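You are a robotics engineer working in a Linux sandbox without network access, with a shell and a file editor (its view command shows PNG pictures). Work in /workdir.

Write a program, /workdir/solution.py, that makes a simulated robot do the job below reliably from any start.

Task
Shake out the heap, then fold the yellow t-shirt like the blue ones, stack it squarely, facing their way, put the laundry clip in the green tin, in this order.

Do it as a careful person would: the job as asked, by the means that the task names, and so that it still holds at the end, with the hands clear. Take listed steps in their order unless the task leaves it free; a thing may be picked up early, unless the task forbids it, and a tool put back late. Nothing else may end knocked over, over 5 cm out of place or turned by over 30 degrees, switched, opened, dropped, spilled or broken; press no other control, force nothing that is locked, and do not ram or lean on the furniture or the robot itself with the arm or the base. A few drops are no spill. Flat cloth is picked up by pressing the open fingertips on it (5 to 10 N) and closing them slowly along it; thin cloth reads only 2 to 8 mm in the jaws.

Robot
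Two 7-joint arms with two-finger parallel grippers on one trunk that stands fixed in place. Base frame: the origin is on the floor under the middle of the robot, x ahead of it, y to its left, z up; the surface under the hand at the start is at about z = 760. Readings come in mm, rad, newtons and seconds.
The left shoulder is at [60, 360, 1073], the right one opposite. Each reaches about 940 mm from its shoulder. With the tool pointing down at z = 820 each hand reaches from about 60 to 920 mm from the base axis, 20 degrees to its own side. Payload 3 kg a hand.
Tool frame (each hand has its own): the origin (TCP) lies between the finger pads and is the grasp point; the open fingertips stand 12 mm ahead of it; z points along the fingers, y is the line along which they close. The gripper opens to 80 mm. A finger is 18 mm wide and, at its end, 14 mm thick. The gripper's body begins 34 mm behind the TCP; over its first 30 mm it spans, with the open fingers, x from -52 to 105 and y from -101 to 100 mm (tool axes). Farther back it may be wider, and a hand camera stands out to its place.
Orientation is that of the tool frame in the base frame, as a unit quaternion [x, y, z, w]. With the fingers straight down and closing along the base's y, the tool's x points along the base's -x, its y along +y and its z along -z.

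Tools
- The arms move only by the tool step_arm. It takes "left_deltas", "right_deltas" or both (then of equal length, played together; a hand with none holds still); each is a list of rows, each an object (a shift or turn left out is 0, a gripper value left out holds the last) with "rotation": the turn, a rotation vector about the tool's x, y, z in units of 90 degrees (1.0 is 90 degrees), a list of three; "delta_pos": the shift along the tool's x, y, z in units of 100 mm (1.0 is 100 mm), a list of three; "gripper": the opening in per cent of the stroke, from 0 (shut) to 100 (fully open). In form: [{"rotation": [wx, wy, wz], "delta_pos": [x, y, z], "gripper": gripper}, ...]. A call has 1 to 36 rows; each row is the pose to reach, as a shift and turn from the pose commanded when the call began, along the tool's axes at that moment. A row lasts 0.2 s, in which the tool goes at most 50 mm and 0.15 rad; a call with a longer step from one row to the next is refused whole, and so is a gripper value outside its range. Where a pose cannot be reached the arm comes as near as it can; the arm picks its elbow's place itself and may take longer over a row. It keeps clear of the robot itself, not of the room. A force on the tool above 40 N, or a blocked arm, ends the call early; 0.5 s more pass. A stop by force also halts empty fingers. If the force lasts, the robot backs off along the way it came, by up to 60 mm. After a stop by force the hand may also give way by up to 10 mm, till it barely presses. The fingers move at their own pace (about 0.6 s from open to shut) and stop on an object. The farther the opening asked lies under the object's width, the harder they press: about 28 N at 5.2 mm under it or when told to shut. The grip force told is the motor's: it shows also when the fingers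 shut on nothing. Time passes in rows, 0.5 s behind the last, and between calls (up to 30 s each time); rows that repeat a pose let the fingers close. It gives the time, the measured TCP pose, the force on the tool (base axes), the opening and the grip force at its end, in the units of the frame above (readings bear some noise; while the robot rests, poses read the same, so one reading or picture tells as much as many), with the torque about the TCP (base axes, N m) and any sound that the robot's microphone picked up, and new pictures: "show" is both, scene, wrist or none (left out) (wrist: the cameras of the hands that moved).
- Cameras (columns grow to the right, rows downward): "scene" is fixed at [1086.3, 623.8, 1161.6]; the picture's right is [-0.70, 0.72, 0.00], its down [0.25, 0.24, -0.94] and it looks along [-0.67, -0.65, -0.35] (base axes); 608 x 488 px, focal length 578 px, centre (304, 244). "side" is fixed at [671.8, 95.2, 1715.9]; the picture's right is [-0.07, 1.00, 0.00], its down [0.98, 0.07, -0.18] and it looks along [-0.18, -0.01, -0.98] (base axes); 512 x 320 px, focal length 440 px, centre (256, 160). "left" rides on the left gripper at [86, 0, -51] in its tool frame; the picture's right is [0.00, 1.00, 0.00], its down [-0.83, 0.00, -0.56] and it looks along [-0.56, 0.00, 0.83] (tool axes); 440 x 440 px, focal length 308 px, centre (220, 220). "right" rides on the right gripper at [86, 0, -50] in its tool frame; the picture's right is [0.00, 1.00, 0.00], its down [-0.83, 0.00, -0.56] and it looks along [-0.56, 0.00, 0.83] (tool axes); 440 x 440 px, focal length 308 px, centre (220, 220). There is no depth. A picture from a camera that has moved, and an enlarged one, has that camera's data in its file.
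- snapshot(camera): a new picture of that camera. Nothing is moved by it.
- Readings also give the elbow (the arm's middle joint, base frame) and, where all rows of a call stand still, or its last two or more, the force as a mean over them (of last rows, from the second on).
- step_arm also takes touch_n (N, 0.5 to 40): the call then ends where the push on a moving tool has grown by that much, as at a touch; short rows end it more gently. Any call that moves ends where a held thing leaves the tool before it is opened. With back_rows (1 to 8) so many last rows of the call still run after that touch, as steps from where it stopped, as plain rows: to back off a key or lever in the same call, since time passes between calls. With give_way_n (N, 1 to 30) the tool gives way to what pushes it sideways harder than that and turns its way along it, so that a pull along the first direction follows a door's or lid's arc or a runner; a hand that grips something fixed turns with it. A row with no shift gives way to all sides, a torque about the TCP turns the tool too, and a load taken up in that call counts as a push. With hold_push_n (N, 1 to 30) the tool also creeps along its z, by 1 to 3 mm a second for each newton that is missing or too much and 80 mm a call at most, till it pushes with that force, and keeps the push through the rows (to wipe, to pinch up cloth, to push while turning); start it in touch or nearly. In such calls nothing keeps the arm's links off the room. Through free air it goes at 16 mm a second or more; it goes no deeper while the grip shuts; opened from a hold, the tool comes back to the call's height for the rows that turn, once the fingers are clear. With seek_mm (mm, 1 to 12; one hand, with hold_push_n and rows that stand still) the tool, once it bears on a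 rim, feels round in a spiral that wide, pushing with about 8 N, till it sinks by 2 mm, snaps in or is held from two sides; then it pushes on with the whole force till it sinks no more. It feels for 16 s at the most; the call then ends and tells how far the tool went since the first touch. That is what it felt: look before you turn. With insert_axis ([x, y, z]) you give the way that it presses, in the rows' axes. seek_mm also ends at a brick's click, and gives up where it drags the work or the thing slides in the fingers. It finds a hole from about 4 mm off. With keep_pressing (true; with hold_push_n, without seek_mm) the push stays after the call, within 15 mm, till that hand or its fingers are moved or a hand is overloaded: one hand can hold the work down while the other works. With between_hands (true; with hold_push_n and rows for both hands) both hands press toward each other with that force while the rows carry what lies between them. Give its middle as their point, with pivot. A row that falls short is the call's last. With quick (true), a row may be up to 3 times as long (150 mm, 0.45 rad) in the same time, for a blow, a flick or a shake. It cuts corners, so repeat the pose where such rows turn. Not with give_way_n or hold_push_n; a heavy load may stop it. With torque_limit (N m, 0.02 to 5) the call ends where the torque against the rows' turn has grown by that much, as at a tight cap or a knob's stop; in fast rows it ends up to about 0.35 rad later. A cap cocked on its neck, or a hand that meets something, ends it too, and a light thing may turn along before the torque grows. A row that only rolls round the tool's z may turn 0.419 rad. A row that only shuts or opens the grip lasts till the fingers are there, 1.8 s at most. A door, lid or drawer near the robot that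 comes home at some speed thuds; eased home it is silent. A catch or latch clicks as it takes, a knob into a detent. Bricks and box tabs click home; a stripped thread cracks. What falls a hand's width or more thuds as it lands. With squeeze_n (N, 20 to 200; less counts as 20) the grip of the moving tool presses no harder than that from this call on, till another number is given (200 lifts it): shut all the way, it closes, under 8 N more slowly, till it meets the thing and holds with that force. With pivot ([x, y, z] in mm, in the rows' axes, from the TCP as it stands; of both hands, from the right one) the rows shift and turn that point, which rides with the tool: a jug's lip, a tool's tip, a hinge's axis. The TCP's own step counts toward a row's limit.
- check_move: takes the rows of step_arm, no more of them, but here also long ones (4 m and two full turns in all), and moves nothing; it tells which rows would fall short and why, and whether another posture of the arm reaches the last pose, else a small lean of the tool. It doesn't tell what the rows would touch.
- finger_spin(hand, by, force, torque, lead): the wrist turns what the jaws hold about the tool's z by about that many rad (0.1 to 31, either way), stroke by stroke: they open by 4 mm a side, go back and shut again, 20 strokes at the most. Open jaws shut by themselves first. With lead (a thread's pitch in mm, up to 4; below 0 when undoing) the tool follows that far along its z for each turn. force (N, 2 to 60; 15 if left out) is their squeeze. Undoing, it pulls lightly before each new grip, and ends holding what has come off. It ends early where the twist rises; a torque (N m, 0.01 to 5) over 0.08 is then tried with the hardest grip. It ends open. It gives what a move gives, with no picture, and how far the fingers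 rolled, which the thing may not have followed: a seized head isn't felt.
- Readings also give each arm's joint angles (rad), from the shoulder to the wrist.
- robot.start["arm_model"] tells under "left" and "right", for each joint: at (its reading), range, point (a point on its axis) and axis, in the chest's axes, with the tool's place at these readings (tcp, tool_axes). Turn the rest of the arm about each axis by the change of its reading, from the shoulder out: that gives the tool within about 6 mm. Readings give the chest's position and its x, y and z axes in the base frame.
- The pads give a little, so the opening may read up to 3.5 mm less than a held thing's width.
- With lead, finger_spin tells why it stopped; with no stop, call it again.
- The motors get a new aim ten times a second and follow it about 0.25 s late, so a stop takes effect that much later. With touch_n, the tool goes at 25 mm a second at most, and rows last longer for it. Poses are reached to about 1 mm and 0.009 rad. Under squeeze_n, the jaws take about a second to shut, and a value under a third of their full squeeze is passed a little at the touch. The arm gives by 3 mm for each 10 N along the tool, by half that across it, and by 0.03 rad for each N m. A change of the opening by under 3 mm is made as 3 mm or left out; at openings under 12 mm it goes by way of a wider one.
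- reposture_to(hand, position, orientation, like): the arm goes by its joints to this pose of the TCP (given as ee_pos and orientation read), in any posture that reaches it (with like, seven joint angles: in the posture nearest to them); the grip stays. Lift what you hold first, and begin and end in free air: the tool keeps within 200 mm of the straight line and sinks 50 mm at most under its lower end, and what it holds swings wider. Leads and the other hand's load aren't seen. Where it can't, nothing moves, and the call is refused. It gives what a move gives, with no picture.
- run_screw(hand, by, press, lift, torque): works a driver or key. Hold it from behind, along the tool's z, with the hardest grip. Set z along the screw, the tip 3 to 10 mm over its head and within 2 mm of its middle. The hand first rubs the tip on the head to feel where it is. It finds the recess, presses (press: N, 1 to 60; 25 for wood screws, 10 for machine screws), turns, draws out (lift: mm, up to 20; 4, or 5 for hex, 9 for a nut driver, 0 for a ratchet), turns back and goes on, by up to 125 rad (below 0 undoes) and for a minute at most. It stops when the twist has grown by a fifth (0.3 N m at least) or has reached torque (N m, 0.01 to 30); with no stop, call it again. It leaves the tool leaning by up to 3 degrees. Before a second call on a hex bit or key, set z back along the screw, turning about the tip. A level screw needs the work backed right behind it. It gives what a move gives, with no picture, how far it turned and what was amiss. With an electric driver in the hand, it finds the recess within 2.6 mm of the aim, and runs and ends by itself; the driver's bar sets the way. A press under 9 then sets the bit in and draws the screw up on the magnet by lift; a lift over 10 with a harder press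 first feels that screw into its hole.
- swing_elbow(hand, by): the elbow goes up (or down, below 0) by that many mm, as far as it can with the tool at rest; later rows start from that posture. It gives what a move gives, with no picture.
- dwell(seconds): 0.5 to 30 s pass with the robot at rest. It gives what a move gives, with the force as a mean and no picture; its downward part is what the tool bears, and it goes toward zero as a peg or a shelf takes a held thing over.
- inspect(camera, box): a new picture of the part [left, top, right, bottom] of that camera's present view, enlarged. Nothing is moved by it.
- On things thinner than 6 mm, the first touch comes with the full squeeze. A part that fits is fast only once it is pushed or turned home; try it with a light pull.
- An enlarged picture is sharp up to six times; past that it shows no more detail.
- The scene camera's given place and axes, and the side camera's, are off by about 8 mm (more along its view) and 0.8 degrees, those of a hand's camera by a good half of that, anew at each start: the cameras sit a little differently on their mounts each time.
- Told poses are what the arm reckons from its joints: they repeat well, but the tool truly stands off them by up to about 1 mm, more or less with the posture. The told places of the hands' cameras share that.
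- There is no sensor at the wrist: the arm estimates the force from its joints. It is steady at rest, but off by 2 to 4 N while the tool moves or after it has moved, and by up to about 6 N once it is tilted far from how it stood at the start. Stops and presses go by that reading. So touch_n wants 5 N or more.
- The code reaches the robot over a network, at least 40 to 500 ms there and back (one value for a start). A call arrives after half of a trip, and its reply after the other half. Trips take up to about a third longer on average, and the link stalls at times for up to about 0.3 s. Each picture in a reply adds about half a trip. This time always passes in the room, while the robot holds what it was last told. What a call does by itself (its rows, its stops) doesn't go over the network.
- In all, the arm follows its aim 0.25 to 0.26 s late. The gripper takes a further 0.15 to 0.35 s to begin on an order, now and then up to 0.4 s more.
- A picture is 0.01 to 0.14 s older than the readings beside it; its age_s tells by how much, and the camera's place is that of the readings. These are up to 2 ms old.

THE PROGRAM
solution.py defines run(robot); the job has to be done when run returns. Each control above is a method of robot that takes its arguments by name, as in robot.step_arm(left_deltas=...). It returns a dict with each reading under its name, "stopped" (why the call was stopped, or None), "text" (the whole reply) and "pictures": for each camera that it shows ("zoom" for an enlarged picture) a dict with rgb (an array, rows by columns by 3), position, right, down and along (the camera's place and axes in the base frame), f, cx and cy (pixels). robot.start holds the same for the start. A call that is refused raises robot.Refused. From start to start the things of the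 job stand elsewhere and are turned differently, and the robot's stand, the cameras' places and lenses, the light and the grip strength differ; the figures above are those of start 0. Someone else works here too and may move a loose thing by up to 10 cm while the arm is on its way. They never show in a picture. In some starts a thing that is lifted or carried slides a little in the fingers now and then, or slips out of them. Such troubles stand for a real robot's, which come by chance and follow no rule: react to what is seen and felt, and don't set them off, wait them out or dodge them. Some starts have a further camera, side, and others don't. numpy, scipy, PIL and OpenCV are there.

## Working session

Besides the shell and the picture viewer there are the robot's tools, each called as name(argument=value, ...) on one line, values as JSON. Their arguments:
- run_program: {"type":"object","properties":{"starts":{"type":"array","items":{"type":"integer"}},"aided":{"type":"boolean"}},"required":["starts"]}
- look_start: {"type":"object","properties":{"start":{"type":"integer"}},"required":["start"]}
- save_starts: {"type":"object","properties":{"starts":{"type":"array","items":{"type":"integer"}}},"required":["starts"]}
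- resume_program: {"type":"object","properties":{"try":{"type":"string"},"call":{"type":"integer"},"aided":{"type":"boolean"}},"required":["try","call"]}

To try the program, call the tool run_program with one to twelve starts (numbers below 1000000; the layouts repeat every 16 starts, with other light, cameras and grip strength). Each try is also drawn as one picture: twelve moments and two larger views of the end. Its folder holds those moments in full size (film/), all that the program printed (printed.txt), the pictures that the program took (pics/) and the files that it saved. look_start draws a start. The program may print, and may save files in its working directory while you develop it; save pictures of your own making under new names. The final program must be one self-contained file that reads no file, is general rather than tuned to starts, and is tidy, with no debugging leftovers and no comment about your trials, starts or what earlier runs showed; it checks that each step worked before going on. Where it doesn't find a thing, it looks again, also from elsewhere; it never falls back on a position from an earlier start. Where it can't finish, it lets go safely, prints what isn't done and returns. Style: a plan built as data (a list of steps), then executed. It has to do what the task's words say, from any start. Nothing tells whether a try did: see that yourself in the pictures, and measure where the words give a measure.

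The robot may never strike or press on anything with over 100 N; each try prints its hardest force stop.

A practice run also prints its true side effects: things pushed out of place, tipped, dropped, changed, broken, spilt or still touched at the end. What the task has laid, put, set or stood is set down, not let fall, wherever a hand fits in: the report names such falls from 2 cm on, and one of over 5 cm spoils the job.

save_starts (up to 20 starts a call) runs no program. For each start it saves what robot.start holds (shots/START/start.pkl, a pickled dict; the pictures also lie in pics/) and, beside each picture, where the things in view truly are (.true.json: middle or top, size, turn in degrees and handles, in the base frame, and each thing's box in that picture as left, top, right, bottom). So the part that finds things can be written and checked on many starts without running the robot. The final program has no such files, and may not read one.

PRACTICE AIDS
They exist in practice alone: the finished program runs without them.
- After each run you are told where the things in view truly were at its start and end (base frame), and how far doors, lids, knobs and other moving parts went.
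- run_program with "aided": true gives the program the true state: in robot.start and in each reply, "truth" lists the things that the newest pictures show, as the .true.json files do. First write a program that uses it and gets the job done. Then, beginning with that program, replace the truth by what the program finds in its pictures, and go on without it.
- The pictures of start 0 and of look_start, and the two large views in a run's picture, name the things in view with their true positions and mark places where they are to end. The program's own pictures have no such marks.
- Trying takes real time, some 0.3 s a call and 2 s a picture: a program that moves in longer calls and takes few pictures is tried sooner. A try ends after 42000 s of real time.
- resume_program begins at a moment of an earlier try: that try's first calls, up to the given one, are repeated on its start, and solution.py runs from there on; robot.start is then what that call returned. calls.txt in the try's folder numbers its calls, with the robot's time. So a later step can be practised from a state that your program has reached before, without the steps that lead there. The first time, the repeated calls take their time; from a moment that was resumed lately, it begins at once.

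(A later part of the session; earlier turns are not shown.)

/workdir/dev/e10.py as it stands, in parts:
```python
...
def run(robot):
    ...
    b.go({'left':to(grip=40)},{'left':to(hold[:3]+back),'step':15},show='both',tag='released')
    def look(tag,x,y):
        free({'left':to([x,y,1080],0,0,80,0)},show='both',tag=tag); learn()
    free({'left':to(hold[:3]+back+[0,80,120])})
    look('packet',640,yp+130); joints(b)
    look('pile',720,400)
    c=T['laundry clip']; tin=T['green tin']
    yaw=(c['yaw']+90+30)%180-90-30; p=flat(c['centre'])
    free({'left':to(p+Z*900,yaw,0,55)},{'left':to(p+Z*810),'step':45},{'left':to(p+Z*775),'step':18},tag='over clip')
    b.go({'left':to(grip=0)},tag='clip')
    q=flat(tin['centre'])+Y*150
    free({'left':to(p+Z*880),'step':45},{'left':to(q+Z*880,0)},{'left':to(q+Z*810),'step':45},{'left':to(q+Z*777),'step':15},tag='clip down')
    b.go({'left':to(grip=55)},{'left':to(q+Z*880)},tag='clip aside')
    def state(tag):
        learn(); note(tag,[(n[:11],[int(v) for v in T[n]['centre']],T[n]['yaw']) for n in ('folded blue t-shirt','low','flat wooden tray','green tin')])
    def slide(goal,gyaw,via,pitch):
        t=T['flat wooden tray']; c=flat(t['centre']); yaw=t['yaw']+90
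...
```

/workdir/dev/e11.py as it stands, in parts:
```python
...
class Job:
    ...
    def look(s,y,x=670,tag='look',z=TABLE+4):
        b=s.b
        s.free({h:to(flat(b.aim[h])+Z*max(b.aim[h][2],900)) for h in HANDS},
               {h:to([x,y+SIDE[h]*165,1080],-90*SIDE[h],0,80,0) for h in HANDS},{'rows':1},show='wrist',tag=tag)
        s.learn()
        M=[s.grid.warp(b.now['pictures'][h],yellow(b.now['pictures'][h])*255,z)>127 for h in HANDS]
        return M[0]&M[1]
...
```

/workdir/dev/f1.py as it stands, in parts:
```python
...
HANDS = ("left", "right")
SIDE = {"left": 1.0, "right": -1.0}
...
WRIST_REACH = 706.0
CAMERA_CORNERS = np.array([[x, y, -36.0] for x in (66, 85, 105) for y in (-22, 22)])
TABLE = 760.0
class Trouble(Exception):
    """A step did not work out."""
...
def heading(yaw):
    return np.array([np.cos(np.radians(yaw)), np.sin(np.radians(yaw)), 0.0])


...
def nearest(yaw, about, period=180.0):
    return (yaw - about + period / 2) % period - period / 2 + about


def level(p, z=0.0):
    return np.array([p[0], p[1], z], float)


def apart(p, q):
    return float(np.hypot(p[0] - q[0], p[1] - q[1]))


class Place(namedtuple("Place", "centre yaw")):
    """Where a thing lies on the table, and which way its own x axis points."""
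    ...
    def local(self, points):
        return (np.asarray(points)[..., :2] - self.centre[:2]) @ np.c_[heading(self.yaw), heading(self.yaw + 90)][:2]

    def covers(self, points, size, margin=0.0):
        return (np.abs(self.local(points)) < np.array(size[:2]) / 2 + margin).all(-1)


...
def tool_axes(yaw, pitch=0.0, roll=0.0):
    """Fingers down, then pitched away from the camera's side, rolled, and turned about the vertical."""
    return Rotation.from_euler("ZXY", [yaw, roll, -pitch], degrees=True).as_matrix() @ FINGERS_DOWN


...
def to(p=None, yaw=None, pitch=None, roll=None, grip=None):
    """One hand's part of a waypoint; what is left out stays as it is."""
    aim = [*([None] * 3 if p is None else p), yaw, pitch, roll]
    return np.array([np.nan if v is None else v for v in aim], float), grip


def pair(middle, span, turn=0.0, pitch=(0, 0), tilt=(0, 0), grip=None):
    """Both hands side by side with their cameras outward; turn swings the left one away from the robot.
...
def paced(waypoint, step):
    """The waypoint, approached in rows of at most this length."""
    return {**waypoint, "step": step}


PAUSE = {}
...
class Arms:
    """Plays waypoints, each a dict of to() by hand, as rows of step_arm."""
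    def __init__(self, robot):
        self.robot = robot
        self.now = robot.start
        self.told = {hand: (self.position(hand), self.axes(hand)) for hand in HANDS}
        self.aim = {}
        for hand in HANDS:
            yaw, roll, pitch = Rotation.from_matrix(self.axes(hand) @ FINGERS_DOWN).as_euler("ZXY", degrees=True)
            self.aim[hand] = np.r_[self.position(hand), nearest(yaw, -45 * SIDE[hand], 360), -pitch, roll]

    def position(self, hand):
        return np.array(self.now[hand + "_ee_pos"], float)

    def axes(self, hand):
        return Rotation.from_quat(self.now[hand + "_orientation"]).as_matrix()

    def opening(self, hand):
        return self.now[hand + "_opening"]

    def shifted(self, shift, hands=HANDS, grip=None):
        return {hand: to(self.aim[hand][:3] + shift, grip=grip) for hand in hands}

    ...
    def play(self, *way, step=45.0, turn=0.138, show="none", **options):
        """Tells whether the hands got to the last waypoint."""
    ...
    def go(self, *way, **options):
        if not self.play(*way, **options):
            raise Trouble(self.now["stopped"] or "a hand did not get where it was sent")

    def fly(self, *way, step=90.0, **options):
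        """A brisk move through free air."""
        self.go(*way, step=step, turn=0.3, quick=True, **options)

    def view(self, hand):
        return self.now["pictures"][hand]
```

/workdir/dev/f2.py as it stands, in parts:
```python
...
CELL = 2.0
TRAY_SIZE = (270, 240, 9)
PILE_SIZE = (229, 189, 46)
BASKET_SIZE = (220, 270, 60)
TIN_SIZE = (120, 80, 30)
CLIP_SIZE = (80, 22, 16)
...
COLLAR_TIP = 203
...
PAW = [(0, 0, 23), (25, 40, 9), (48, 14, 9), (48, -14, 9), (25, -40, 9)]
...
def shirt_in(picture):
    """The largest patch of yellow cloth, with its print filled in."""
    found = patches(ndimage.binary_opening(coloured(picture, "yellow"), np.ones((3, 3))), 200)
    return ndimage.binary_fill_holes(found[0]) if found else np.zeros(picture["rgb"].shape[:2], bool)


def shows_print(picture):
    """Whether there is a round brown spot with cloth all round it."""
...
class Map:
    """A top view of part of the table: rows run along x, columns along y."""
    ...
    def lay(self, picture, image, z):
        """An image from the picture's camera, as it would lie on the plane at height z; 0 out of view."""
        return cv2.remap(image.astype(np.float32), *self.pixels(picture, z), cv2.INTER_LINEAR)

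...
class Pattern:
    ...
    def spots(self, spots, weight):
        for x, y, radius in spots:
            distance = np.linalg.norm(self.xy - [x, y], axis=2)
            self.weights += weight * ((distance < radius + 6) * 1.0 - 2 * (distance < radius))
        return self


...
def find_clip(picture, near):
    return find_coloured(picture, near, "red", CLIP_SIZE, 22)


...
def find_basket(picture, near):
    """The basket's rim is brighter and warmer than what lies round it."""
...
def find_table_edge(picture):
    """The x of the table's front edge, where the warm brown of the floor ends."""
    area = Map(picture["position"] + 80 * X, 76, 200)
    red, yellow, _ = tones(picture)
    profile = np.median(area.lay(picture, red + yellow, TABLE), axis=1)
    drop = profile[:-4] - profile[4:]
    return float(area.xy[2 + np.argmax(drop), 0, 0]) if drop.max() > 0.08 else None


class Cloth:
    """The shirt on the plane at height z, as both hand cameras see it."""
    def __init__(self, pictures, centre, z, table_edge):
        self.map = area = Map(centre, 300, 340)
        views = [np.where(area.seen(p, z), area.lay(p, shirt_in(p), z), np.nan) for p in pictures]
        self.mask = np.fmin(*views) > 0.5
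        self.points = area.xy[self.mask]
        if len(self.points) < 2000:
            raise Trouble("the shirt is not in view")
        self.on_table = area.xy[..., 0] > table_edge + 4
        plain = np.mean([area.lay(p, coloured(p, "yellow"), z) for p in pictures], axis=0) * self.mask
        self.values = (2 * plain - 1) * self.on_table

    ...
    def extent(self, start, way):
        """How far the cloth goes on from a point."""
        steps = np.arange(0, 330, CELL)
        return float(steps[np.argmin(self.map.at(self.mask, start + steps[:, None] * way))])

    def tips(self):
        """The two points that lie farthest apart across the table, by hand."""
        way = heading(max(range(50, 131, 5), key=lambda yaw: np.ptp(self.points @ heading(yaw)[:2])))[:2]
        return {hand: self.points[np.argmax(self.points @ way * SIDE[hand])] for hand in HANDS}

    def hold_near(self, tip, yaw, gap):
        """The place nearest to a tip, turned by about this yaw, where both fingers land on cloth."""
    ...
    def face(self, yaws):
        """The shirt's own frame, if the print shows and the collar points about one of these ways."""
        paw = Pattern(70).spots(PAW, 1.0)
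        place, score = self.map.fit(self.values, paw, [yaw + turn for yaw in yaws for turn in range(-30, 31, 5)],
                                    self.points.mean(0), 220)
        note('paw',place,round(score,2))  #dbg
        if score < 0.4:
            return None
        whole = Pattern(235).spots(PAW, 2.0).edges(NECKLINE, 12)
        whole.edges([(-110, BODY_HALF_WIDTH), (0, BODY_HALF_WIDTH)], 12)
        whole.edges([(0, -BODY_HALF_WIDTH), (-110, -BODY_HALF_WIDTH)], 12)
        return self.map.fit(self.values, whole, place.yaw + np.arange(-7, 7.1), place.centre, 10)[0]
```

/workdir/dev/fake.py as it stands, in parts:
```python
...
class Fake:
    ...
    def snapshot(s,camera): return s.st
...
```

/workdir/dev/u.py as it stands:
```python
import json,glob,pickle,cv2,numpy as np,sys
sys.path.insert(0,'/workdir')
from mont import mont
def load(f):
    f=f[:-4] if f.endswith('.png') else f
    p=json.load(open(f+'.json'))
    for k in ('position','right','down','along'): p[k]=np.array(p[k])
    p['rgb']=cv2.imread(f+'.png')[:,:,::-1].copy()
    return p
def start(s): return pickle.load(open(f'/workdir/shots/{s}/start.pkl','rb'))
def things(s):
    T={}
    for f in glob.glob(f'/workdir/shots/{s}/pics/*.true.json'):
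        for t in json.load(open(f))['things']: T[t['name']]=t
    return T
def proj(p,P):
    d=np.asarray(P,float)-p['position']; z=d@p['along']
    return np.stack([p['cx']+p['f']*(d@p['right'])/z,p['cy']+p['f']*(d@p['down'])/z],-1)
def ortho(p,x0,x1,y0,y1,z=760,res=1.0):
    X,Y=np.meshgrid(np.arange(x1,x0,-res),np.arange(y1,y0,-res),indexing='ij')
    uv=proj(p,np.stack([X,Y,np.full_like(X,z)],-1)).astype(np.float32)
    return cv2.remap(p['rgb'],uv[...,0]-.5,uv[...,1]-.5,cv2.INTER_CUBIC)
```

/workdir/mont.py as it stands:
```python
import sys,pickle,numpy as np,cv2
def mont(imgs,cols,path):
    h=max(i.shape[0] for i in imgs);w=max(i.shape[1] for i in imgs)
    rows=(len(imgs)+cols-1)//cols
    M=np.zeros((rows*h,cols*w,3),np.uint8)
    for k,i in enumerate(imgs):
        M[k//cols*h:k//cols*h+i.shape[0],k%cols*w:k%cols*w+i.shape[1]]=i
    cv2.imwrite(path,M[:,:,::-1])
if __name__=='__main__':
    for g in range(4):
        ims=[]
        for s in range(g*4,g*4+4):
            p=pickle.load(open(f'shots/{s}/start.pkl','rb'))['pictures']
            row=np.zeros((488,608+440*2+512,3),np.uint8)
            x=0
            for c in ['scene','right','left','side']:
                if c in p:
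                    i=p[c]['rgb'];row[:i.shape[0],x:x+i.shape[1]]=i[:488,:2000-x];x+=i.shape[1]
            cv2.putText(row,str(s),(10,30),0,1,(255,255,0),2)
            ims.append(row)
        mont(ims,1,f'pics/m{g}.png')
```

```bash
cd /workdir/dev; python3 - <<'E'
s=open('f2.py').read()
s=s.replace('''        for x, y, radius in spots:
            distance = np.linalg.norm(self.xy - [x, y], axis=2)
            self.weights += weight * ((distance < radius + 6) * 1.0 - 2 * (distance < radius))
        return self''','''        """Adds round holes (x, y, radius), each of the same weight."""
        for x, y, radius in spots:
            distance = np.linalg.norm(self.xy - [x, y], axis=2)
            hole, ring = distance < radius - 2, np.abs(distance - radius - 5) < 3
            self.weights += weight * (ring / ring.sum() - hole / hole.sum())
        return self''')
s=s.replace("spots(PAW, 2.0)","spots(PAW, 90.0)")
s=s.replace("self.mask = np.fmin(*views) > 0.5","self.mask = np.fmin.reduce(views) > 0.5")
s=s.replace('''area = Map(picture["position"] + 80 * X, 76, 200)''','''area = Map(picture["position"] + 104 * X, 100, 200)''')
s=s.replace("if score < 0.4:","if score < 0.5:")
open('f2.py','w').write(s)
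E
python3 t10.py b | grep -E "paw|face" | cut -c1-110 | awk '{printf "%s | ", $NF} /face/{print $0}'
cat > f3.py <<'E'


# ---------------------------------------------------------------- the job

FINDERS = {"clip": (find_clip, CLIP_SIZE), "tin": (find_tin, TIN_SIZE),
           "pile": (find_pile, PILE_SIZE), "tray": (find_tray, TRAY_SIZE)}
SEARCH_SPOTS = [(760, 330), (760, 560), (760, 100), (760, -130), (700, 760)]
CROSS_FOLD = 19
PACKET_HALF_WIDTH = 88


class Job:
    def __init__(self, robot):
        self.arms = Arms(robot)
        self.camera_error = np.zeros(2)
        self.places = {}
        self.home = {}
        self.edge = self.lane = self.fold_line = self.shirt = None

    # Looking

    def picture(self, hand):
        picture = dict(self.arms.view(hand))
        if hand == "left":
            picture["position"] = picture["position"] - self.arms.axes(hand)[:, :2] @ self.camera_error
        return picture

    def clear(self):
        """A waypoint that takes both hands straight up, above all things on the table."""
        return {hand: to(level(aim, max(aim[2], TABLE + 150))) for hand, aim in self.arms.aim.items()}

    def peer(self, spot, height, yaw=0.0, hand="left"):
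        """A picture with the spot in its middle; the other hand makes room."""
        p = level(spot, TABLE + height) - heading(yaw) * (0.68 * height - 52)
        other = HANDS[hand == "left"]
        aside = p[1] - SIDE[hand] * max(400, SIDE[hand] * (p[1] - self.arms.aim[other][1]))
        self.arms.play(self.clear(), {hand: to(p, yaw, 0, 0, 80), other: to([560, aside, 1100], 0, 0, 0, 80)}, PAUSE,
                       step=90, turn=0.3, quick=True, show="wrist")
        return self.picture(hand)

    def search(self, name):
        """Looks along the table from high up till the thing shows, and notes what else is in view."""
        last = [self.places.pop(name).centre] if name in self.places else []
        for spot in last + SEARCH_SPOTS:
            picture = self.peer(spot, 360)
            self.edge = self.edge or find_table_edge(picture)
            for thing in {"clip", "tin", "pile", name} - set(self.places):
                place = FINDERS[thing][0](picture, spot)
                if place:
                    self.places[thing] = place
            if name in self.places:
                return
        raise Trouble(f"the {name} is not in view")

    def locate(self, name, yaw=0.0):
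        """Where the thing is now, from a close look."""
        find, size = FINDERS[name]
        for attempt in range(3):
            if attempt or name not in self.places:
                self.search(name)
            last = self.places[name]
            spot = last.at(-100) if name == "tray" else last.centre
            place = find(self.peer(spot, 200 + size[2], yaw), last.centre)
            if place:
                self.places[name] = place
                compare(self, name, place)  #dbg
                return place
        raise Trouble(f"the {name} is not in view")

    def view_shirt(self, hands=HANDS, z=TABLE + 4):
        mark('look')  #dbg
        self.arms.play(self.clear(), pair(level(self.shirt, 1080), 330, grip=80), PAUSE,
                       step=90, turn=0.3, quick=True, show="wrist")
        cloth = Cloth([self.picture(hand) for hand in hands], self.shirt, z, self.edge)
        self.shirt = cloth.points.mean(0)
        return cloth

    def find_shirt(self):
        for spot in [(760, 0), (760, -300), (760, 300)]:
            area = Map(spot, 260, 330)
            picture = self.peer(spot, 360, hand="right")
            cloth = area.lay(picture, shirt_in(picture), TABLE + 40) > 0.5
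            if cloth.sum() * CELL ** 2 > 12000:
                return area.xy[cloth].mean(0)
        raise Trouble("the shirt is not in view")

    def calibrate(self):
        """Looks at the tin from two sides, which tells how far the left camera sits off its told place."""
        for _ in range(2):
            (first, a), (second, b) = [(self.locate("tin", yaw).centre[:2], self.arms.axes("left")[:2, :2])
                                       for yaw in (0, -90)]
            error = np.linalg.solve(a - b, first - second)
            note('camera error', error.round(1))  #dbg
            if np.linalg.norm(error) < 20:
                self.camera_error += error
                return

    def survey(self):
        self.shirt = self.find_shirt()
        beside = self.shirt - [10, 340]
        basket = find_basket(self.peer(beside, 400, hand="right"), beside)
        self.places["basket"] = basket or Place(level(beside - [0, 300]), 0.0)
        compare(self, 'basket', self.places["basket"])  #dbg
        self.search("pile")
        if self.edge is None:
            raise Trouble("the table's edge is not in view")
        self.places["tray"] = self.places["pile"]
        self.home["tray"] = self.locate("tray")
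        self.calibrate()
        rim = self.places["basket"].at(0, BASKET_SIZE[1] / 2)[1]
        self.lane = min((rim + self.home["tray"].at(-135, -120)[1]) / 2, rim + 260)
        self.fold_line = max(rim + 32, -150)
        self.dock = Place(np.array([self.edge + 142, self.fold_line + 385, 0]), 0.0)
        note('edge', self.edge, 'rim', rim, 'lane', self.lane, 'fold', self.fold_line, 'shirt', self.shirt)  #dbg

    # The clip, the tin and the tray

    def carry_clip(self, goal, floor):
        """Takes the clip and sets it down at the goal, on a floor this far above the table."""
        arms = self.arms
        clip = self.locate("clip")
        yaw = nearest(clip.yaw, -45)
        mark('over clip')  #dbg
        arms.fly({"left": to(clip.at(0, 0, TABLE + 110), yaw, grip=50)}, PAUSE, show="wrist")
        seen = find_clip(self.picture("left"), clip.centre)
        if not seen or apart(seen.centre, clip.centre) > 12:
            raise Trouble("the clip has moved")
        arms.go({"left": to(seen.at(0, 0, TABLE + 45))}, paced({"left": to(seen.at(0, 0, TABLE + 17))}, 15), step=35)
        mark('clip')  #dbg
        arms.go({"left": to(grip=0)})
        if not 10 < arms.opening("left") < 28:
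            raise Trouble("the clip is not in the fingers")
        arms.go({"left": to(seen.at(0, 0, TABLE + 60))},
                {"left": to(goal.at(0, 0, TABLE + 60), nearest(goal.yaw, -45))},
                paced({"left": to(goal.at(0, 0, TABLE + 18 + floor))}, 15))
        if arms.opening("left") < 10:
            raise Trouble("the clip has slipped out")
        arms.go({"left": to(grip=30)}, {"left": to(goal.at(0, 0, TABLE + 110))})
        self.places["clip"] = goal

    def shift_tin(self, goal):
        """Draws the tin along the table by its end wall, with the fingers inside it."""
        for _ in range(4):
            tin = self.locate("tin", -90)
            self.home.setdefault("tin", tin)
            if apart(tin.centre, goal.centre) < 20:
                return
            end = np.sign(tin.local(goal.centre)[0])
            aim = Place(goal.centre, nearest(goal.yaw, tin.yaw))
            mark('tin')  #dbg
            self.arms.fly({"left": to(tin.at(20 * end, 0, TABLE + 90), tin.yaw, grip=22)},
                          paced({"left": to(tin.at(20 * end, 0, TABLE + 24))}, 25),
                          paced({"left": to(aim.at(45 * end, 0, TABLE + 24), aim.yaw)}, 20),
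                          {"left": to(aim.at(35 * end, 0, TABLE + 26))}, {"left": to(aim.at(35 * end, 0, TABLE + 90))})
            self.places["tin"] = aim
        raise Trouble("the tin does not go where it should")

    def slide_tray(self, goal, slack, pitch):
        """Presses both fingertips on the tray's near rim and takes the tray along."""
        arms = self.arms
        for _ in range(5):
            tray = self.locate("tray")
            if apart(tray.centre, goal.centre) < slack and abs(tray.yaw - goal.yaw) < slack / 2:
                return
            slant = Z * np.cos(np.radians(pitch)) - heading(tray.yaw) * np.sin(np.radians(pitch))
            rim = tray.at(-135, 0, TABLE + TRAY_SIZE[2])
            mark('over rim!')  #dbg
            arms.fly({"left": to(rim + 110 * slant, tray.yaw, pitch, grip=80)},
                     paced({"left": to(rim + 52 * slant)}, 35), paced({"left": to(rim + 21 * slant)}, 15))
            arms.go({"left": to()}, PAUSE, PAUSE, hold_push_n=22)
            ahead, left = tray.local(arms.position("left"))
            near, far = sorted((tray, goal), key=lambda place: place.centre[0])
            corner = Place(np.array([far.centre[0], near.centre[1], 0]), far.yaw)
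            way = [corner, goal] if apart(tray.centre, goal.centre) > 60 else [goal]
            mark('slid!')  #dbg
            arms.go(*[{"left": to(place.at(ahead, left, arms.aim["left"][2]), place.yaw)} for place in way],
                    step=18, hold_push_n=22)
            arms.fly(arms.shifted(80 * slant, ["left"]), step=30)
            self.places["tray"] = goal
        raise Trouble("the tray does not go where it should")

    def make_room(self):
        """Moves the tin out of the tray's way."""
        tin = self.places["tin"]
        free = max(self.dock.centre[1] + 225, self.home["tray"].centre[1] + 115)
        if tin.centre[1] < free:
            self.shift_tin(Place(np.array([tin.centre[0], free + 20, 0]), tin.yaw))

    def set_clip_aside(self):
        self.carry_clip(Place(np.array([self.edge + 90, self.places["tin"].centre[1] + 130, 0]), 0.0), 0)

    def fetch_tray(self):
        self.slide_tray(self.dock, 13, 6)

    def return_tray(self):
        self.slide_tray(self.home["tray"], 25, 18)

    def return_tin(self):
        if "tin" in self.home:
            self.shift_tin(self.home["tin"])

    def stow_clip(self):
        self.carry_clip(self.locate("tin", -90), 3)
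        tin = self.locate("tin", -90)
        clip = find_clip(self.picture("left"), tin.centre)
        if not clip or not tin.covers(clip.centre, TIN_SIZE, -12):
            raise Trouble("the clip is not in the tin")

    # The shirt

    def camera_pitch(self, place, pitch):
        """The pitch, lessened till the camera of a hand that pinches here clears the basket and the pile."""
        while pitch > -12:
            corners = place.at(0, 0, TABLE + 14) + CAMERA_CORNERS @ tool_axes(place.yaw, pitch).T
            if not any((self.places[name].covers(corners, size, margin) & (corners[:, 2] < TABLE + size[2] + 6)).any()
                       for name, size, margin in (("basket", BASKET_SIZE, 12), ("tray", PILE_SIZE, 8))):
                break
            pitch -= 1
        return pitch

    def pinch(self, holds, gap, force=7, pitch=(0, 0), thick=0):
        """Presses the open fingertips of both hands on the cloth and closes them along it."""
        pitches = {hand: self.camera_pitch(holds[hand], wish) for hand, wish in zip(HANDS, pitch)}
        note('pinch', holds, pitches)  #dbg

        def above(height):
            return {hand: to(hold.at(0, 0, TABLE + height), hold.yaw, pitches[hand], 0, gap) for hand, hold in holds.items()}

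        mark('over')  #dbg
        self.arms.fly(above(170), paced(above(70), 50), paced(above(21 + thick), 25))
        mark('pinched!')  #dbg
        self.arms.go(*[{hand: to(grip=grip) for hand in HANDS} for grip in (gap, gap, 0)], hold_push_n=force)
        self.check_hold()

    def check_hold(self):
        for hand in HANDS:
            if self.arms.opening(hand) < 0.8:
                raise Trouble(f"the {hand} hand holds no cloth")

    def shake(self, stroke, times):
        mark('shaken!')  #dbg
        self.arms.go(*[self.arms.shifted(np.array(stroke) * k) for k in [1, 0] * times + [0]],
                     step=140, turn=0.43, quick=True)
        self.check_hold()

    def let_go(self, gap=45):
        return {hand: to(grip=gap) for hand in HANDS}

    def shake_out(self):
        """Hangs the shirt by its two outermost points, shakes it and trails it onto the table, the hem nearest."""
        arms, cloth = self.arms, self.view_shirt()
        holds = {hand: cloth.hold_near(tip, -90 * SIDE[hand], 40) for hand, tip in cloth.tips().items()}
        width = apart(holds["left"].centre, holds["right"].centre)
        span = 385 if width < 260 else min(385, width + 15)

        def at(x, z, span=span):
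            return pair([x, self.lane, z], span)

        self.pinch(holds, 40, pitch=(10, 10), thick=3)
        mark('hang')  #dbg
        arms.fly(arms.shifted(130 * Z), at(660, 1050, max(span - 55, min(width, span))), at(520, 1170), step=70)
        self.shake((40, 0, -70), 3)
        mark('trail!')  #dbg
        arms.go(paced(at(self.edge - 58, 960), 80), at(680, 880), at(self.edge + 237, 900), step=55, quick=True)
        arms.go(at(self.edge + 232, 820, 250), self.let_go(), at(self.edge + 232, 910, 250))
        self.shirt = np.array([670, self.lane])

    def spread(self):
        """Hangs the shirt by the corners of its hem and lays it out toward the side that brings its front up."""
        arms = self.arms
        found = self.view_shirt().hem()
        if not found:
            raise Trouble("the hem does not lie flat")
        hem, width = found
        inset = max(32, self.edge + 36 - hem.centre[0])
        reach = {hand: width / 2 - 18 for hand in HANDS}
        while self.places["tray"].covers(hem.at(inset + 32, reach["left"]), TRAY_SIZE, 16):
            reach["left"] -= 4
        span = min(sum(reach.values()) - 5, 258)

        def at(x, z):
            return pair([x, self.lane, z], span)

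        self.pinch({hand: Place(hem.at(inset, SIDE[hand] * reach[hand]), hem.yaw - 90 * SIDE[hand]) for hand in HANDS}, 36)
        mark('hang')  #dbg
        arms.fly(arms.shifted(100 * Z), at(620, 1100), at(500, 1210), step=70)
        self.shake((40, 0, -60), 2)
        mark('trail!')  #dbg
        arms.go(paced(at(self.edge - 58, 990), 80), at(680, 915), at(765, 920), step=55, quick=True, show="wrist")
        self.check_hold()
        if any(shows_print(self.picture(hand)) for hand in HANDS):
            mark('forward!')  #dbg
            arms.go(at(808, 895), at(815, 815))
        else:
            mark('lifted!')  #dbg
            arms.fly(at(780, 1060), at(862, 1185), PAUSE, step=60)
            mark('draped!')  #dbg
            arms.go(at(862, 1150), at(460, 800))
        arms.go(self.let_go(), arms.shifted(100 * Z))
        self.shirt = np.array([690, self.lane])

    def fold_across(self):
        """Lifts the shirt by a ridge across its waist, turns it and lays it down with the collar to the left."""
        arms, cloth = self.arms, self.view_shirt()
        shirt = cloth.face((0, 180))
        if not shirt:
            raise Trouble("the shirt's front does not show")
        waist = Place(shirt.at(-CROSS_FOLD), nearest(shirt.yaw, 0))
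        reach = {hand: cloth.extent(waist.centre, heading(waist.yaw + 90 * SIDE[hand])) - 26 for hand in HANDS}
        note('shirt', shirt, reach)  #dbg
        if not all(105 < r < 165 for r in reach.values()):
            raise Trouble("the shirt does not lie flat")
        reach = {hand: min(r, 136) for hand, r in reach.items()}
        self.pinch({hand: Place(waist.at(0, SIDE[hand] * reach[hand]), waist.yaw - 90 * SIDE[hand]) for hand in HANDS}, 36)
        span = sum(reach.values())
        sense = -1 if np.cos(np.radians(shirt.yaw)) > 0 else 1
        x = self.edge + 102 + sense * (reach["left"] - reach["right"]) / 2

        def at(y, z, share=1.0, lean=1.0):
            pitch, tilt = (0, share * (20 - 5 * lean)), np.array([20, -30]) * min(1, 1.5 * share) * lean
            return pair([x, y, z], span, 90 * sense * share, pitch[::sense], tilt[::sense])

        mark('hang')  #dbg
        arms.fly(arms.shifted(50 * Z), at(self.lane, 1060, 0), step=55)
        self.shake((0, 0, -40), 1)
        start = self.fold_line + 240
        mark('turned!')  #dbg
        arms.go(*[at(self.lane + (start - self.lane) * k, 1060 - 55 * k, k) for k in (0.25, 0.5, 0.75, 1)], step=40)
        self.check_hold()
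        mark('folded!')  #dbg
        arms.go(at(self.fold_line + 135, 900, lean=0.8), at(self.fold_line + 50, 825, lean=0.25),
                paced(at(self.fold_line + 8, 796, lean=0.0), 25), step=40)
        arms.go(self.let_go(40), arms.shifted(130 * Z))
        self.part()
        self.shirt = np.array([self.edge + 127, self.fold_line + 110])
        self.view_shirt(["left"], TABLE + 7).face([90])  #dbg

    def part(self):
        """Takes the hands away from each other, each to its own side."""
        self.arms.fly({hand: to(aim[:3] + 170 * SIDE[hand] * Y + 60 * Z) for hand, aim in self.arms.aim.items()})

    def fold_onto_pile(self):
        """Lifts the shirt by a ridge along one side of the collar, and lays it to and fro on the pile."""
        arms, cloth = self.arms, self.view_shirt(["left"], TABLE + 7)
        shirt = cloth.face([90])
        if not shirt:
            raise Trouble("the shirt's front does not show")
        fold = 60 - cloth.extent(shirt.at(60, -PACKET_HALF_WIDTH), -heading(shirt.yaw))
        note('half', shirt, fold)  #dbg
        along = {"left": 150, "right": min(fold + 24, 8)}
        self.pinch({hand: Place(shirt.at(along[hand], -PACKET_HALF_WIDTH), shirt.yaw - 90 - 90 * SIDE[hand])
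                    for hand in HANDS}, 60, 10, pitch=(17, -6), thick=6)
        span = along["left"] - along["right"]
        ahead = (sum(along.values()) - COLLAR_TIP - fold) / 2 - 5
        pile, top = self.places["tray"], TABLE + PILE_SIZE[2]
        start = level(shirt.at(80), 1165)

        def over(left, height, tilt=(12, -42)):
            return pair(pile.at(ahead, left, top + height), span, 90 - pile.yaw, (10, 24), tilt)

        def turning(k):
            return pair(start + k * (pile.at(ahead, -75, 1165) - start), span, (90 - pile.yaw) * k,
                        (15 - 5 * k, 15 + 9 * k), np.array([12, -42]) * min(1, 1.5 * k))

        mark('hang')  #dbg
        arms.go(arms.shifted(40 * Z), turning(0))
        self.shake((0, 0, -40), 1)
        mark('turned!')  #dbg
        arms.go(*[turning(k) for k in (0.25, 0.5, 0.75, 1)], PAUSE, step=35)
        self.check_hold()
        mark('apex!')  #dbg
        arms.go(over(-60, 320), over(APEX - 10, 230), over(APEX, 180), step=30)
        mark('laid!')  #dbg
        arms.go(over(-55, 55, (5, -35)), paced(over(-76, 28, (0, -30)), 15), step=30)
        mark('released!')  #dbg
        arms.go(self.let_go(30), paced(over(-92, 50, (0, -30)), 14), over(-110, 130, (0, -30)))
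        self.part()
        self.shirt = pile.centre[:2]
        self.view_shirt(HANDS, top + 14)
        report(self)  #dbg

    def recover(self):
        """Lays down what the hands hold, opens them and takes them up."""
        arms = self.arms
        holding = [hand for hand in HANDS if 0.8 < arms.opening(hand) < 14 and arms.aim[hand][2] > TABLE + 60]
        if holding:
            arms.play({hand: to(level(aim, max(aim[2], 1150))) for hand, aim in arms.aim.items()})
            middle = self.lane - (SIDE[holding[0]] * 130 if len(holding) == 1 else 0)
            span = 330 if len(holding) == 1 else 200
            arms.play(pair([650, middle, 1150], span), pair([740, middle, TABLE + 70], span))
            self.shirt = np.array([690, self.lane])
        arms.play(self.let_go(), self.clear())


APEX = 45
Step = namedtuple("Step", "name action tries back_to", defaults=(3, None))

PLAN = [
    Step("find the things", Job.survey),
    Step("make room for the tray", Job.make_room),
    Step("set the clip aside", Job.set_clip_aside),
    Step("shake out the heap", Job.shake_out),
    Step("spread the shirt face up", Job.spread, 2, "shake out the heap"),
    Step("fold the shirt across", Job.fold_across, 2, "shake out the heap"),
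    Step("bring the pile near", Job.fetch_tray, 2),
    Step("fold the shirt onto the pile", Job.fold_onto_pile, 1),
    Step("slide the pile back", Job.return_tray, 2),
    Step("put the tin back", Job.return_tin),
    Step("put the clip in the tin", Job.stow_clip),
]


def run(robot):
    job = Job(robot)
    setup(job)  #dbg
    names = [step.name for step in PLAN]
    failures = dict.fromkeys(names, 0)
    index = 0
    while index < len(PLAN):
        step = PLAN[index]
        note('STEP', step.name)  #dbg
        try:
            step.action(job)
            index += 1
        except (Trouble, robot.Refused) as trouble:
            note('TROUBLE', trouble)  #dbg
            job.recover()
            failures[step.name] += 1
            if failures[step.name] >= step.tries:
                print("Not done:", ", ".join(names[index:]), f"({trouble})")
                return
            index = names.index(step.back_to or step.name)
E
cat > fdbg.py <<'E'


import time, sys
T0=time.time(); TAG=['']; TRUE={}
def note(*a):
    with open('log.txt','a') as f, np.printoptions(precision=1,suppress=True): print(*a,file=f)
def mark(t): TAG[0]=t
def learn(now):
    for t in now.get('truth') or []:
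        TRUE['low' if t['name']=='folded blue t-shirt' and t['centre'][2]<790 else t['name']]=t
def log(b,tag):
    learn(b.now); I=lambda v:[int(round(x)) for x in v]; n=b.now
    note('%-9s t=%.1f real=%.0f'%(tag,n['time'],time.time()-T0),'L',I(b.position('left')),b.opening('left'),I(n['left_ft_force']),'R',I(b.position('right')),b.opening('right'),I(n['right_ft_force']), (n['stopped'] or '')[:110])
    t=[t for t in n.get('truth') or [] if t['name']=='yellow t-shirt']
    note('      own %s neck %s open %s top %s'%([I(c) for c in t[0]['own_corners']],I(t[0]['neck']),t[0]['lies_open'],t[0]['top_z']) if t and 'own_corners' in t[0] else '      -')
    for l in n['text'].split('\n'):
        if 'reach' in l or 'short' in l or 'sound' in l or 'left the' in l: note('      !',l[:200])
_play=Arms.play
def play_logged(self,*a,**k):
    tag=TAG[0]; TAG[0]=''
    if tag.endswith('!'): k['show']='both'; tag=tag[:-1]
    if not tag:
        f=sys._getframe(1)
        while f.f_code.co_name in('go','fly'): f=f.f_back
        tag='.'+f.f_code.co_name
    r=_play(self,*a,**k); log(self,tag+('' if r else ' FAIL')); return r
Arms.play=play_logged
def compare(job,name,place):
    t=TRUE.get({'clip':'laundry clip','tin':'green tin','tray':'flat wooden tray','basket':'shallow wicker basket'}[name])
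    note('   seen',name,place.centre[:2],'%.1f'%place.yaw,*(('err',(place.centre-t['centre'])[:2],'%.1f'%nearest(place.yaw-t['yaw'],0,90)) if t else ()))
def report(job):
    job.arms.robot.snapshot(camera='scene')
    for n in ('yellow t-shirt','folded blue t-shirt','low','flat wooden tray'): note('   TRUE',TRUE.get(n))
def setup(job):
    global APEX
    learn(job.arms.now); s=job.arms.now
    k=int(s['left_ee_pos'][0]*10)+int(s['right_ee_pos'][0]*10); job.k=k
    APEX=(35,50)[k%2]; note('var',APEX)
E
cat > /workdir/mk.sh <<'E'
#!/bin/bash
# mk.sh dev | final
cd /workdir/dev
if [ "$1" = final ]; then cat f1.py f2.py f3.py | grep -v '#dbg' > /workdir/solution.py; else cat f1.py f2.py f3.py fdbg.py ${2:-} > /workdir/solution.py; fi
python3 -m py_compile /workdir/solution.py && echo built
E
/workdir/mk.sh dev
```

```text
0.31 | 0.24 | 762] |    face None None [571, -100, 762]
0.29 | 0.39 | 0.84 | 762] |    face Place(centre=array([752.,  74.,   0.]), yaw=183.0) [561.  65.   0.] [564, 65, 762]
0.31 | 0.73 | 762] |    face Place(centre=array([762., 119.,   0.]), yaw=180.0) [571. 119.   0.] [565, 121, 762]
0.39 | 0.9 | 762] |    face Place(centre=array([756., -24.,   0.]), yaw=180.0) [565. -24.   0.] [563, -21, 762]
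0.34 | 0.88 | 762] |    face Place(centre=array([ 766., -126.,    0.]), yaw=178.0) [ 575. -119.    0.] [572, -116, 762]
0.44 | 0.22 | 762] |    face None None [557, 76, 762]
0.44 | 0.92 | 762] |    face Place(centre=array([758., -25.,   0.]), yaw=180.0) [567. -25.   0.] [564, -22, 762]
0.32 | 0.27 | 762] |    face None None [555, -20, 762]
0.43 | 0.22 | 762] |    face None None [564, -114, 762]
built
```

```bash
cd /workdir/dev; cat > fake2.py <<'E'
# kinematic dry run with drawn pictures and a collision check
import sys,os,numpy as np
from scipy.spatial.transform import Rotation as Rot
from u import *
TR={0:(876,180,14),1:(830,381,2),2:(876,380,-6),3:(886,386,-5),4:(829,436,0),5:(848,374,-2),6:(846,164,-9),8:(843,275,-3),9:(835,218,-3),10:(885,376,0),11:(842,315,5),15:(887,168,8)}
BK={0:-467,1:-263,2:-286,3:-270,4:-227,5:-293,6:-488,8:-345,9:-465,10:-242,11:-382,15:-474}
PTS={'finger':np.array([[x,y,12.] for x in(-9,9) for y in(-1,1)]),'body':np.array([[x,y,-34.] for x in(-25,0,25) for y in np.linspace(-101,101,15)]),'cam':np.array([[x,y,-36.] for x in(66,85,105) for y in(-22,22)])}
class Fake:
    class Refused(Exception): pass
    def __init__(s,n):
        s.start=start(n); s.st=dict(s.start); s.calls=0; s.n=n; T=things(n); P=G['Place']; s.y0=y0=round(T['yellow t-shirt']['centre'][1]/50)*50
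        s.o={'tin':P(np.array(T['green tin']['centre'][:2]+[0.]),T['green tin']['yaw']),'clip':P(np.array(T['laundry clip']['centre'][:2]+[0.]),T['laundry clip']['yaw']),'tray':P(np.array(TR[n][:2]+(0.,)),TR[n][2]),'basket':P(np.array([686,BK[n],0.]),0),'cup':P(np.array([940,y0-133,0.]),0),'bowl':P(np.array([910,y0-283,0.]),0)}
        s.held=None; s.said=set()
    def hit(s,h,p,R,op):
        for part,Q in PTS.items():
            Q=Q.copy()
            if part=='finger': Q[:,1]*=op/2+14
            Q=p+Q@R.T; o=s.o
            for name,m,top in (('table',Q[:,0]>553,756),('basket',o['basket'].covers(Q,(220,270))&~o['basket'].covers(Q,(196,246)),820),('pile',o['tray'].covers(Q+[5,0,0],(229,189)),806),('tray',o['tray'].covers(Q,(250,240)),768),('tin',o['tin'].covers(Q,(120,80))&(part!='finger'),790),('cup',np.linalg.norm(o['cup'].local(Q),axis=1)<41,812),('bowl',np.linalg.norm(o['bowl'].local(Q),axis=1)<80,802)):
                if (m&(Q[:,2]<top+2)).any() and (STEP[0],h,part,name) not in s.said: s.said.add((STEP[0],h,part,name)); print('  HIT',STEP[0],h,part,name,p.round(),'by %.0f'%(top-Q[m,2].min()))
    def step_arm(s,left_deltas=None,right_deltas=None,quick=False,show='none',hold_push_n=0,**k):
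        s.calls+=1; st=dict(s.st); n=0; P=G['Place']
        if left_deltas and right_deltas: assert len(left_deltas)==len(right_deltas)
        for h,D in (('left',left_deltas),('right',right_deltas)):
            if not D: continue
            assert 1<=len(D)<=36; n=len(D)
            p0=np.array(st[h+'_ee_pos']);R0=Rot.from_quat(st[h+'_orientation']); lp,lr=np.zeros(3),Rot.identity()
            for r in D:
                p=np.array(r['delta_pos'])*100;R=Rot.from_rotvec(np.array(r['rotation'])*np.pi/2)
                assert np.linalg.norm(p-lp)<=(150 if quick else 50),(p,lp); assert (lr.inv()*R).magnitude()<=(.45 if quick else .15)
                lp,lr=p,R; q=p0+R0.apply(p); M=(R0*R).as_matrix()
                if G['stretch'](h,q,M)>716: print('far',s.calls,h,q.round())
                if 'gripper' in r: st[h+'_opening']=max(17 if 'clip' in STEP[0] else 5,r['gripper']*.8)
                yaw=G['bearing'](M[:,1])-90
                if h=='left':
                    on='clip' if 'clip' in STEP[0] and st['left_opening']<20 else 'tray' if hold_push_n>20 else None
                    if on and not s.held: s.held=(P(q*[1,1,0],yaw).local(s.o[on].centre),s.o[on].yaw-yaw)
                    if on: s.o[on]=P(P(q*[1,1,0],yaw).at(*s.held[0]),yaw+s.held[1])
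                    else: s.held=None
                    t=s.o['tin']
                    if ('tin back' in STEP[0] or 'room' in STEP[0]) and q[2]<790:
                        l=t.local(q); s.o['tin']=P(t.at(*(l-np.clip(l,[-47,-8],[47,8]))),t.yaw)
                if not s.held: s.hit(h,q-M[:,2]*(-9 if 0 else 0)+(M[:,2]*(q[2]-775) if 0<hold_push_n<20 else 0),M,st[h+'_opening'])
            st[h+'_ee_pos']=list(p0+R0.apply(lp)); st[h+'_orientation']=list((R0*lr).as_quat())
        st['time']+=n*.2+.7; st['pictures']={}; s.st=st
        if show!='none': s.render()
        return st
    def render(s):
        st=s.st; P=G['Place']; y0=s.y0; J=JOB[0]
        half=[(191,0),(203,50),(160,145),(100,200),(20,160),(-209,158)]; face=True
        if 'spread' in STEP[0]: pl=P(np.array([830,y0-30,0.]),3); half[:3]=[(30,0)]; half[1]=(30,190); face=False
        elif 'across' in STEP[0] and st['time']-STEP[1]<6: pl=P(np.array([690 if s.n%2 else 640,y0-30,0.]),180*(s.n%2)+2)
        elif 'across' in STEP[0] or 'pile' in STEP[0]: pl=P(np.array([655,J.fold_line+21,0.]),91); half[-1]=(-21,158)
        else: pl=P(np.array([705,y0,0.]),20); half=[(80,0),(60,70),(0,105),(-70,50)]; face=False
        rect=lambda o,a,b,z:[o.at(x*a/2,y*b/2,z) for x,y in((1,1),(1,-1),(-1,-1),(-1,1))]
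        polys=[(rect(P(np.array([y,0,0.]),0),60,3000,760),(170,110,62)) for y in(523,463,403)]
        polys+=[(rect(s.o['basket'],220,270,820),(150,112,66)),(rect(s.o['tray'],270,240,767),(110,72,38)),(rect(s.o['tray'],220,180,806),(70,95,112)),(rect(s.o['tin'],120,80,790),(45,62,45)),(rect(s.o['clip'],80,22,776),(130,48,38))]
        polys+=[([pl.at(a,v,763) for a,v in half+[(a,-v) for a,v in half[::-1]]],(150,105,33))]
        if face: polys+=[([pl.at(a+r*np.cos(t),v+r*np.sin(t),763) for t in np.arange(0,6.28,.4)],(80,50,30)) for a,v,r in G['PAW']]
        for h in ('left','right'):
            R=Rot.from_quat(st[h+'_orientation']).as_matrix(); p=np.array(st[h+'_ee_pos'])
            pic={'position':p+R@[90,-6,-49],'right':R[:,1],'down':R@[-.826,0,-.564],'along':R@[-.564,0,.826],'f':308.5,'cx':220.,'cy':220.}
            im=np.full((440,440,3),(110,88,63),np.uint8)
            for Q,c in polys:
                if ((np.array(Q)-pic['position'])@pic['along']>1).all(): cv2.fillPoly(im,[((proj(pic,Q)-.5)*8).clip(-90000,90000).astype(np.int32)],c,shift=3)
            pic['rgb']=im; pic['position']=p+R@[86,0,-51]; st['pictures'][h]=pic
    def snapshot(s,camera): return s.st
if __name__=='__main__':
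    os.makedirs('/tmp/fk',exist_ok=True); os.chdir('/tmp/fk')
    if os.path.exists('log.txt'): os.remove('log.txt')
    G={}; exec(open('/workdir/solution.py').read(),G); STEP=['',0]; JOB=[None]
    def wrap(step):
        def act(job): STEP[:]=step.name,f.st['time']; JOB[0]=job; step.action(job)
        return step._replace(action=act)
    G['PLAN'][:]=[wrap(x) for x in G['PLAN']]
    for n in map(int,sys.argv[1:]):
        f=Fake(n); G['run'](f); print(n,'calls',f.calls,'time %.0f'%f.st['time'])
E
time python3 fake2.py 4 1 0 10 9 8 15; grep -E "STEP|TROUBLE|camera|edge|seen|half|shirt|pinch " /tmp/fk/log.txt | head -48 | cut -c1-230
```

```text
  HIT bring the pile near left finger pile [619. 340. 821.] by -2
  HIT slide the pile back left finger pile [550. 326. 818.] by 2
4 calls 92 time 176
  HIT bring the pile near left finger pile [615. 288. 821.] by -2
  HIT slide the pile back left finger pile [540. 298. 818.] by 2
1 calls 81 time 155
  HIT bring the pile near left finger pile [613. 245. 821.] by -2
  HIT fold the shirt onto the pile right finger pile [599. 157. 834.] by -1
  HIT slide the pile back left finger pile [542. 233. 818.] by 2
0 calls 80 time 162
  HIT bring the pile near left finger pile [619. 308. 821.] by -2
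  HIT fold the shirt onto the pile right finger pile [605. 250. 834.] by -1
  HIT slide the pile back left finger pile [548. 306. 818.] by 2
10 calls 90 time 173
  HIT fold the shirt across left body table [ 795. -138.  798.] by 4
  HIT bring the pile near left finger pile [617. 245. 821.] by -2
  HIT slide the pile back left finger pile [548. 233. 818.] by 2
9 calls 90 time 174
  HIT bring the pile near left finger pile [617. 245. 821.] by -2
  HIT slide the pile back left finger pile [548. 229. 818.] by 2
8 calls 90 time 172
  HIT fold the shirt across left body table [ 793. -138.  798.] by 3
  HIT bring the pile near left finger pile [617. 229. 821.] by -2
  HIT slide the pile back left finger pile [536. 235. 818.] by 2
15 calls 85 time 171
STEP find the things
   seen basket [ 691.3 -220.4] 0.0
   seen tray [833. 441.] 0.0
   seen tin [631.  532.8] -99.2
   seen tin [631.  521.2] -98.7
camera error [-5.8  5.8]
edge 557.2 rim -85.35094261446034 lane 117.8244981751917 fold -53.35094261446034 shirt [691.3 143.6]
STEP make room for the tray
   seen tin [625.  526.9] -98.9
   seen tin [632.8 574.3] -98.9
STEP set the clip aside
   seen clip [598.9 377.1] 17.7
STEP shake out the heap
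pinch {'left': Place(centre=array([689.3, 231.6,   0. ]), yaw=-80.0), 'right': Place(centre=array([725.3,  79.6,   0. ]), yaw=100.0)} {'left': 10, 'right': 10}
STEP spread the shirt face up
pinch {'left': Place(centre=array([646.9, 251.5,   0. ]), yaw=-87.06432655357882), 'right': Place(centre=array([661. , -24.6,   0. ]), yaw=92.93567344642118)} {'left': 0, 'right': -12}
STEP fold the shirt across
shirt Place(centre=array([638. , 123.8,   0. ]), yaw=2.0) {'left': 132.0, 'right': 136.0}
pinch {'left': Place(centre=array([614.4, 255.1,   0. ]), yaw=-88.0), 'right': Place(centre=array([623.8, -12.8,   0. ]), yaw=92.0)} {'left': 0, 'right': -12}
STEP bring the pile near
   seen tray [829. 437.] 0.0
   seen tray [759.2 339.6] 0.0
   seen tray [683.2 323.6] 0.0
   seen tray [701.2 323.6] 0.0
STEP fold the shirt onto the pile
half Place(centre=array([654. , -26.9,   0. ]), yaw=90.0) -24.0
pinch {'left': Place(centre=array([742. , 123.1,   0. ]), yaw=-90.0), 'right': Place(centre=array([742. , -26.9,   0. ]), yaw=90.0)} {'left': -2, 'right': -12}
STEP slide the pile back
   seen tray [701.2 325.6] 0.0
   seen tray [787. 447.] 0.0
   seen tray [831. 441.] 0.0
STEP put the tin back
   seen tin [632.7 574. ] -98.7
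   seen tin [625.3 528.9] -98.7
STEP put the clip in the tin
   seen tin [625.4 528.5] -99.0
   seen clip [647.2 704.3] 0.0
   seen tin [625.7 529. ] -99.5
STEP find the things
   seen basket [ 691.3 -256.3] 0.0
   seen tray [834.2 387.6] 1.8
   seen tin [628.7 527.8] -101.3
   seen tin [629. 516.] -101.1
camera error [-5.7  6.1]
edge 557.2 rim -121.2607084019769 lane 71.15474689366917 fold -89.2607084019769 shirt [691.3  97.7]
STEP make room for the tray
   seen tin [622.9 521.7] -100.8
STEP set the clip aside
real	0m44.468s
user	0m42.524s
sys	0m2.204s
```

```bash
cd /workdir/dev; python3 - <<'E'
s=open('f1.py').read()
s=s.replace("CAMERA_CORNERS = np.array([[x, y, -36.0] for x in (66, 85, 105) for y in (-22, 22)])","CAMERA_CORNERS = np.array([[x, y, z] for x, z in ((69, -62), (86, -50), (104, -38)) for y in (-22, 22)], float)")
open('f1.py','w').write(s)
s=open('f3.py').read()
s=s.replace('''        self.lane = min((rim + self.home["tray"].at(-135, -120)[1]) / 2, rim + 260)
        self.fold_line = max(rim + 32, -150)
        self.dock = Place(np.array([self.edge + 142, self.fold_line + 385, 0]), 0.0)
''','''        self.fold_line = max(rim + 32, -125)
        self.dock = Place(np.array([self.edge + 145, self.fold_line + 385, 0]), 10.0)
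''')
s=s.replace("'rim', rim, 'lane', self.lane,","'rim', rim,")
s=s.replace('''    def fetch_tray(self):
        self.slide_tray(self.dock, 13, 6)
''','''    def widen_lane(self):
        """Moves the tray to the left if the shirt needs the room, and finds the middle of that room."""
        tray = self.home["tray"]
        if tray.centre[1] < self.dock.centre[1] - 10:
            self.slide_tray(Place(np.array([tray.centre[0], self.dock.centre[1] + 10, 0]), 0.0), 25, 6)
        rim = self.places["basket"].at(0, BASKET_SIZE[1] / 2)[1]
        left = self.places["tray"].at(-135, -120)[1]
        self.lane = max((rim + left) / 2, left - 225)

    def fetch_tray(self):
        self.slide_tray(self.dock, 12, 6)
''')
s=s.replace('''    Step("shake out the heap", Job.shake_out),''','''    Step("make room for the shirt", Job.widen_lane),
    Step("shake out the heap", Job.shake_out),''')
s=s.replace('''        self.view_shirt(["left"], TABLE + 7).face([90])  #dbg
''','''        shirt = self.view_shirt(["left"], TABLE + 7).face([90])
        if not shirt:
            raise Trouble("the folded shirt's front does not show")
        self.dock.centre[1] = shirt.at(150, -PACKET_HALF_WIDTH)[1] + 214
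''')
s=s.replace("TABLE + size[2] + 6)).any()","TABLE + size[2] + 3)).any()")
s=s.replace('("basket", BASKET_SIZE, 12), ("tray", PILE_SIZE, 8)','("basket", BASKET_SIZE, 10), ("tray", PILE_SIZE, 2)')
s=s.replace("pitch=(17, -6)","pitch=(15, 8)")
open('f3.py','w').write(s)
s=open('fake2.py').read()
s=s.replace("np.array([[x,y,-36.] for x in(66,85,105) for y in(-22,22)])","np.array([[x,y,z] for x,z in((69,-62),(86,-50),(104,-38.)) for y in(-22,22)])")
s=s.replace("'room' in STEP[0])","'for the tray' in STEP[0])")
s=s.replace("        if show!='none': s.render()","        if show!='none':\n            s.render()\n            if 'near' in STEP[0]: cv2.imwrite(f'p{s.calls}.png',st['pictures']['left']['rgb'][...,::-1]); G['note']('   fake tray',s.calls,s.o['tray'])")
open('fake2.py','w').write(s)
E
../mk.sh dev; python3 fake2.py 4; sed -n '/pile near/,/STEP fold/p' /tmp/fk/log.txt | grep -v "^      -" | cut -c1-200 | head -20
```

```text
built
  HIT bring the pile near left finger pile [622. 327. 821.] by -2
  HIT fold the shirt onto the pile right finger pile [626. 248. 834.] by -1
  HIT slide the pile back left finger pile [555. 313. 818.] by 2
4 calls 92 time 175
STEP bring the pile near
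   fake tray 44 Place(centre=array([829., 436.,   0.]), yaw=0)
.peer     t=86.6 real=3 L [643, 441, 969] 80.0 [0, 0, 0] R [560, -108, 1100] 80.0 [0, 0, 0] 
tray score 0.64
   seen tray [829. 437.] 0.0
   fake tray 45 Place(centre=array([829., 436.,   0.]), yaw=0)
over rim  t=88.7 real=4 L [692, 437, 790] 80.0 [0, 0, 0] R [560, -108, 1100] 80.0 [0, 0, 0] 
.slide_tray t=90.0 real=4 L [692, 437, 790] 80.0 [0, 0, 0] R [560, -108, 1100] 80.0 [0, 0, 0] 
   fake tray 47 Place(centre=array([702.4, 337.2,   0. ]), yaw=9.999999999999972)
slid      t=93.5 real=4 L [567, 314, 790] 80.0 [0, 0, 0] R [560, -108, 1100] 80.0 [0, 0, 0] 
.slide_tray t=94.8 real=4 L [559, 314, 869] 80.0 [0, 0, 0] R [560, -108, 1100] 80.0 [0, 0, 0] 
   fake tray 49 Place(centre=array([702.4, 337.2,   0. ]), yaw=9.999999999999972)
.peer     t=96.1 real=4 L [514, 321, 969] 80.0 [0, 0, 0] R [560, -108, 1100] 80.0 [0, 0, 0] 
tray score 0.45
   seen tray [760.2 350.2] 9.5
   fake tray 50 Place(centre=array([702.4, 337.2,   0. ]), yaw=9.999999999999972)
over rim  t=98.2 real=4 L [625, 328, 790] 80.0 [0, 0, 0] R [560, -108, 1100] 80.0 [0, 0, 0] 
.slide_tray t=99.5 real=4 L [625, 328, 790] 80.0 [0, 0, 0] R [560, -108, 1100] 80.0 [0, 0, 0] 
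   fake tray 52 Place(centre=array([644.5, 324.7,   0. ]), yaw=10.499999999999972)
slid      t=101.0 real=4 L [567, 314, 790] 80.0 [0, 0, 0] R [560, -108, 1100] 80.0 [0, 0, 0] 
```

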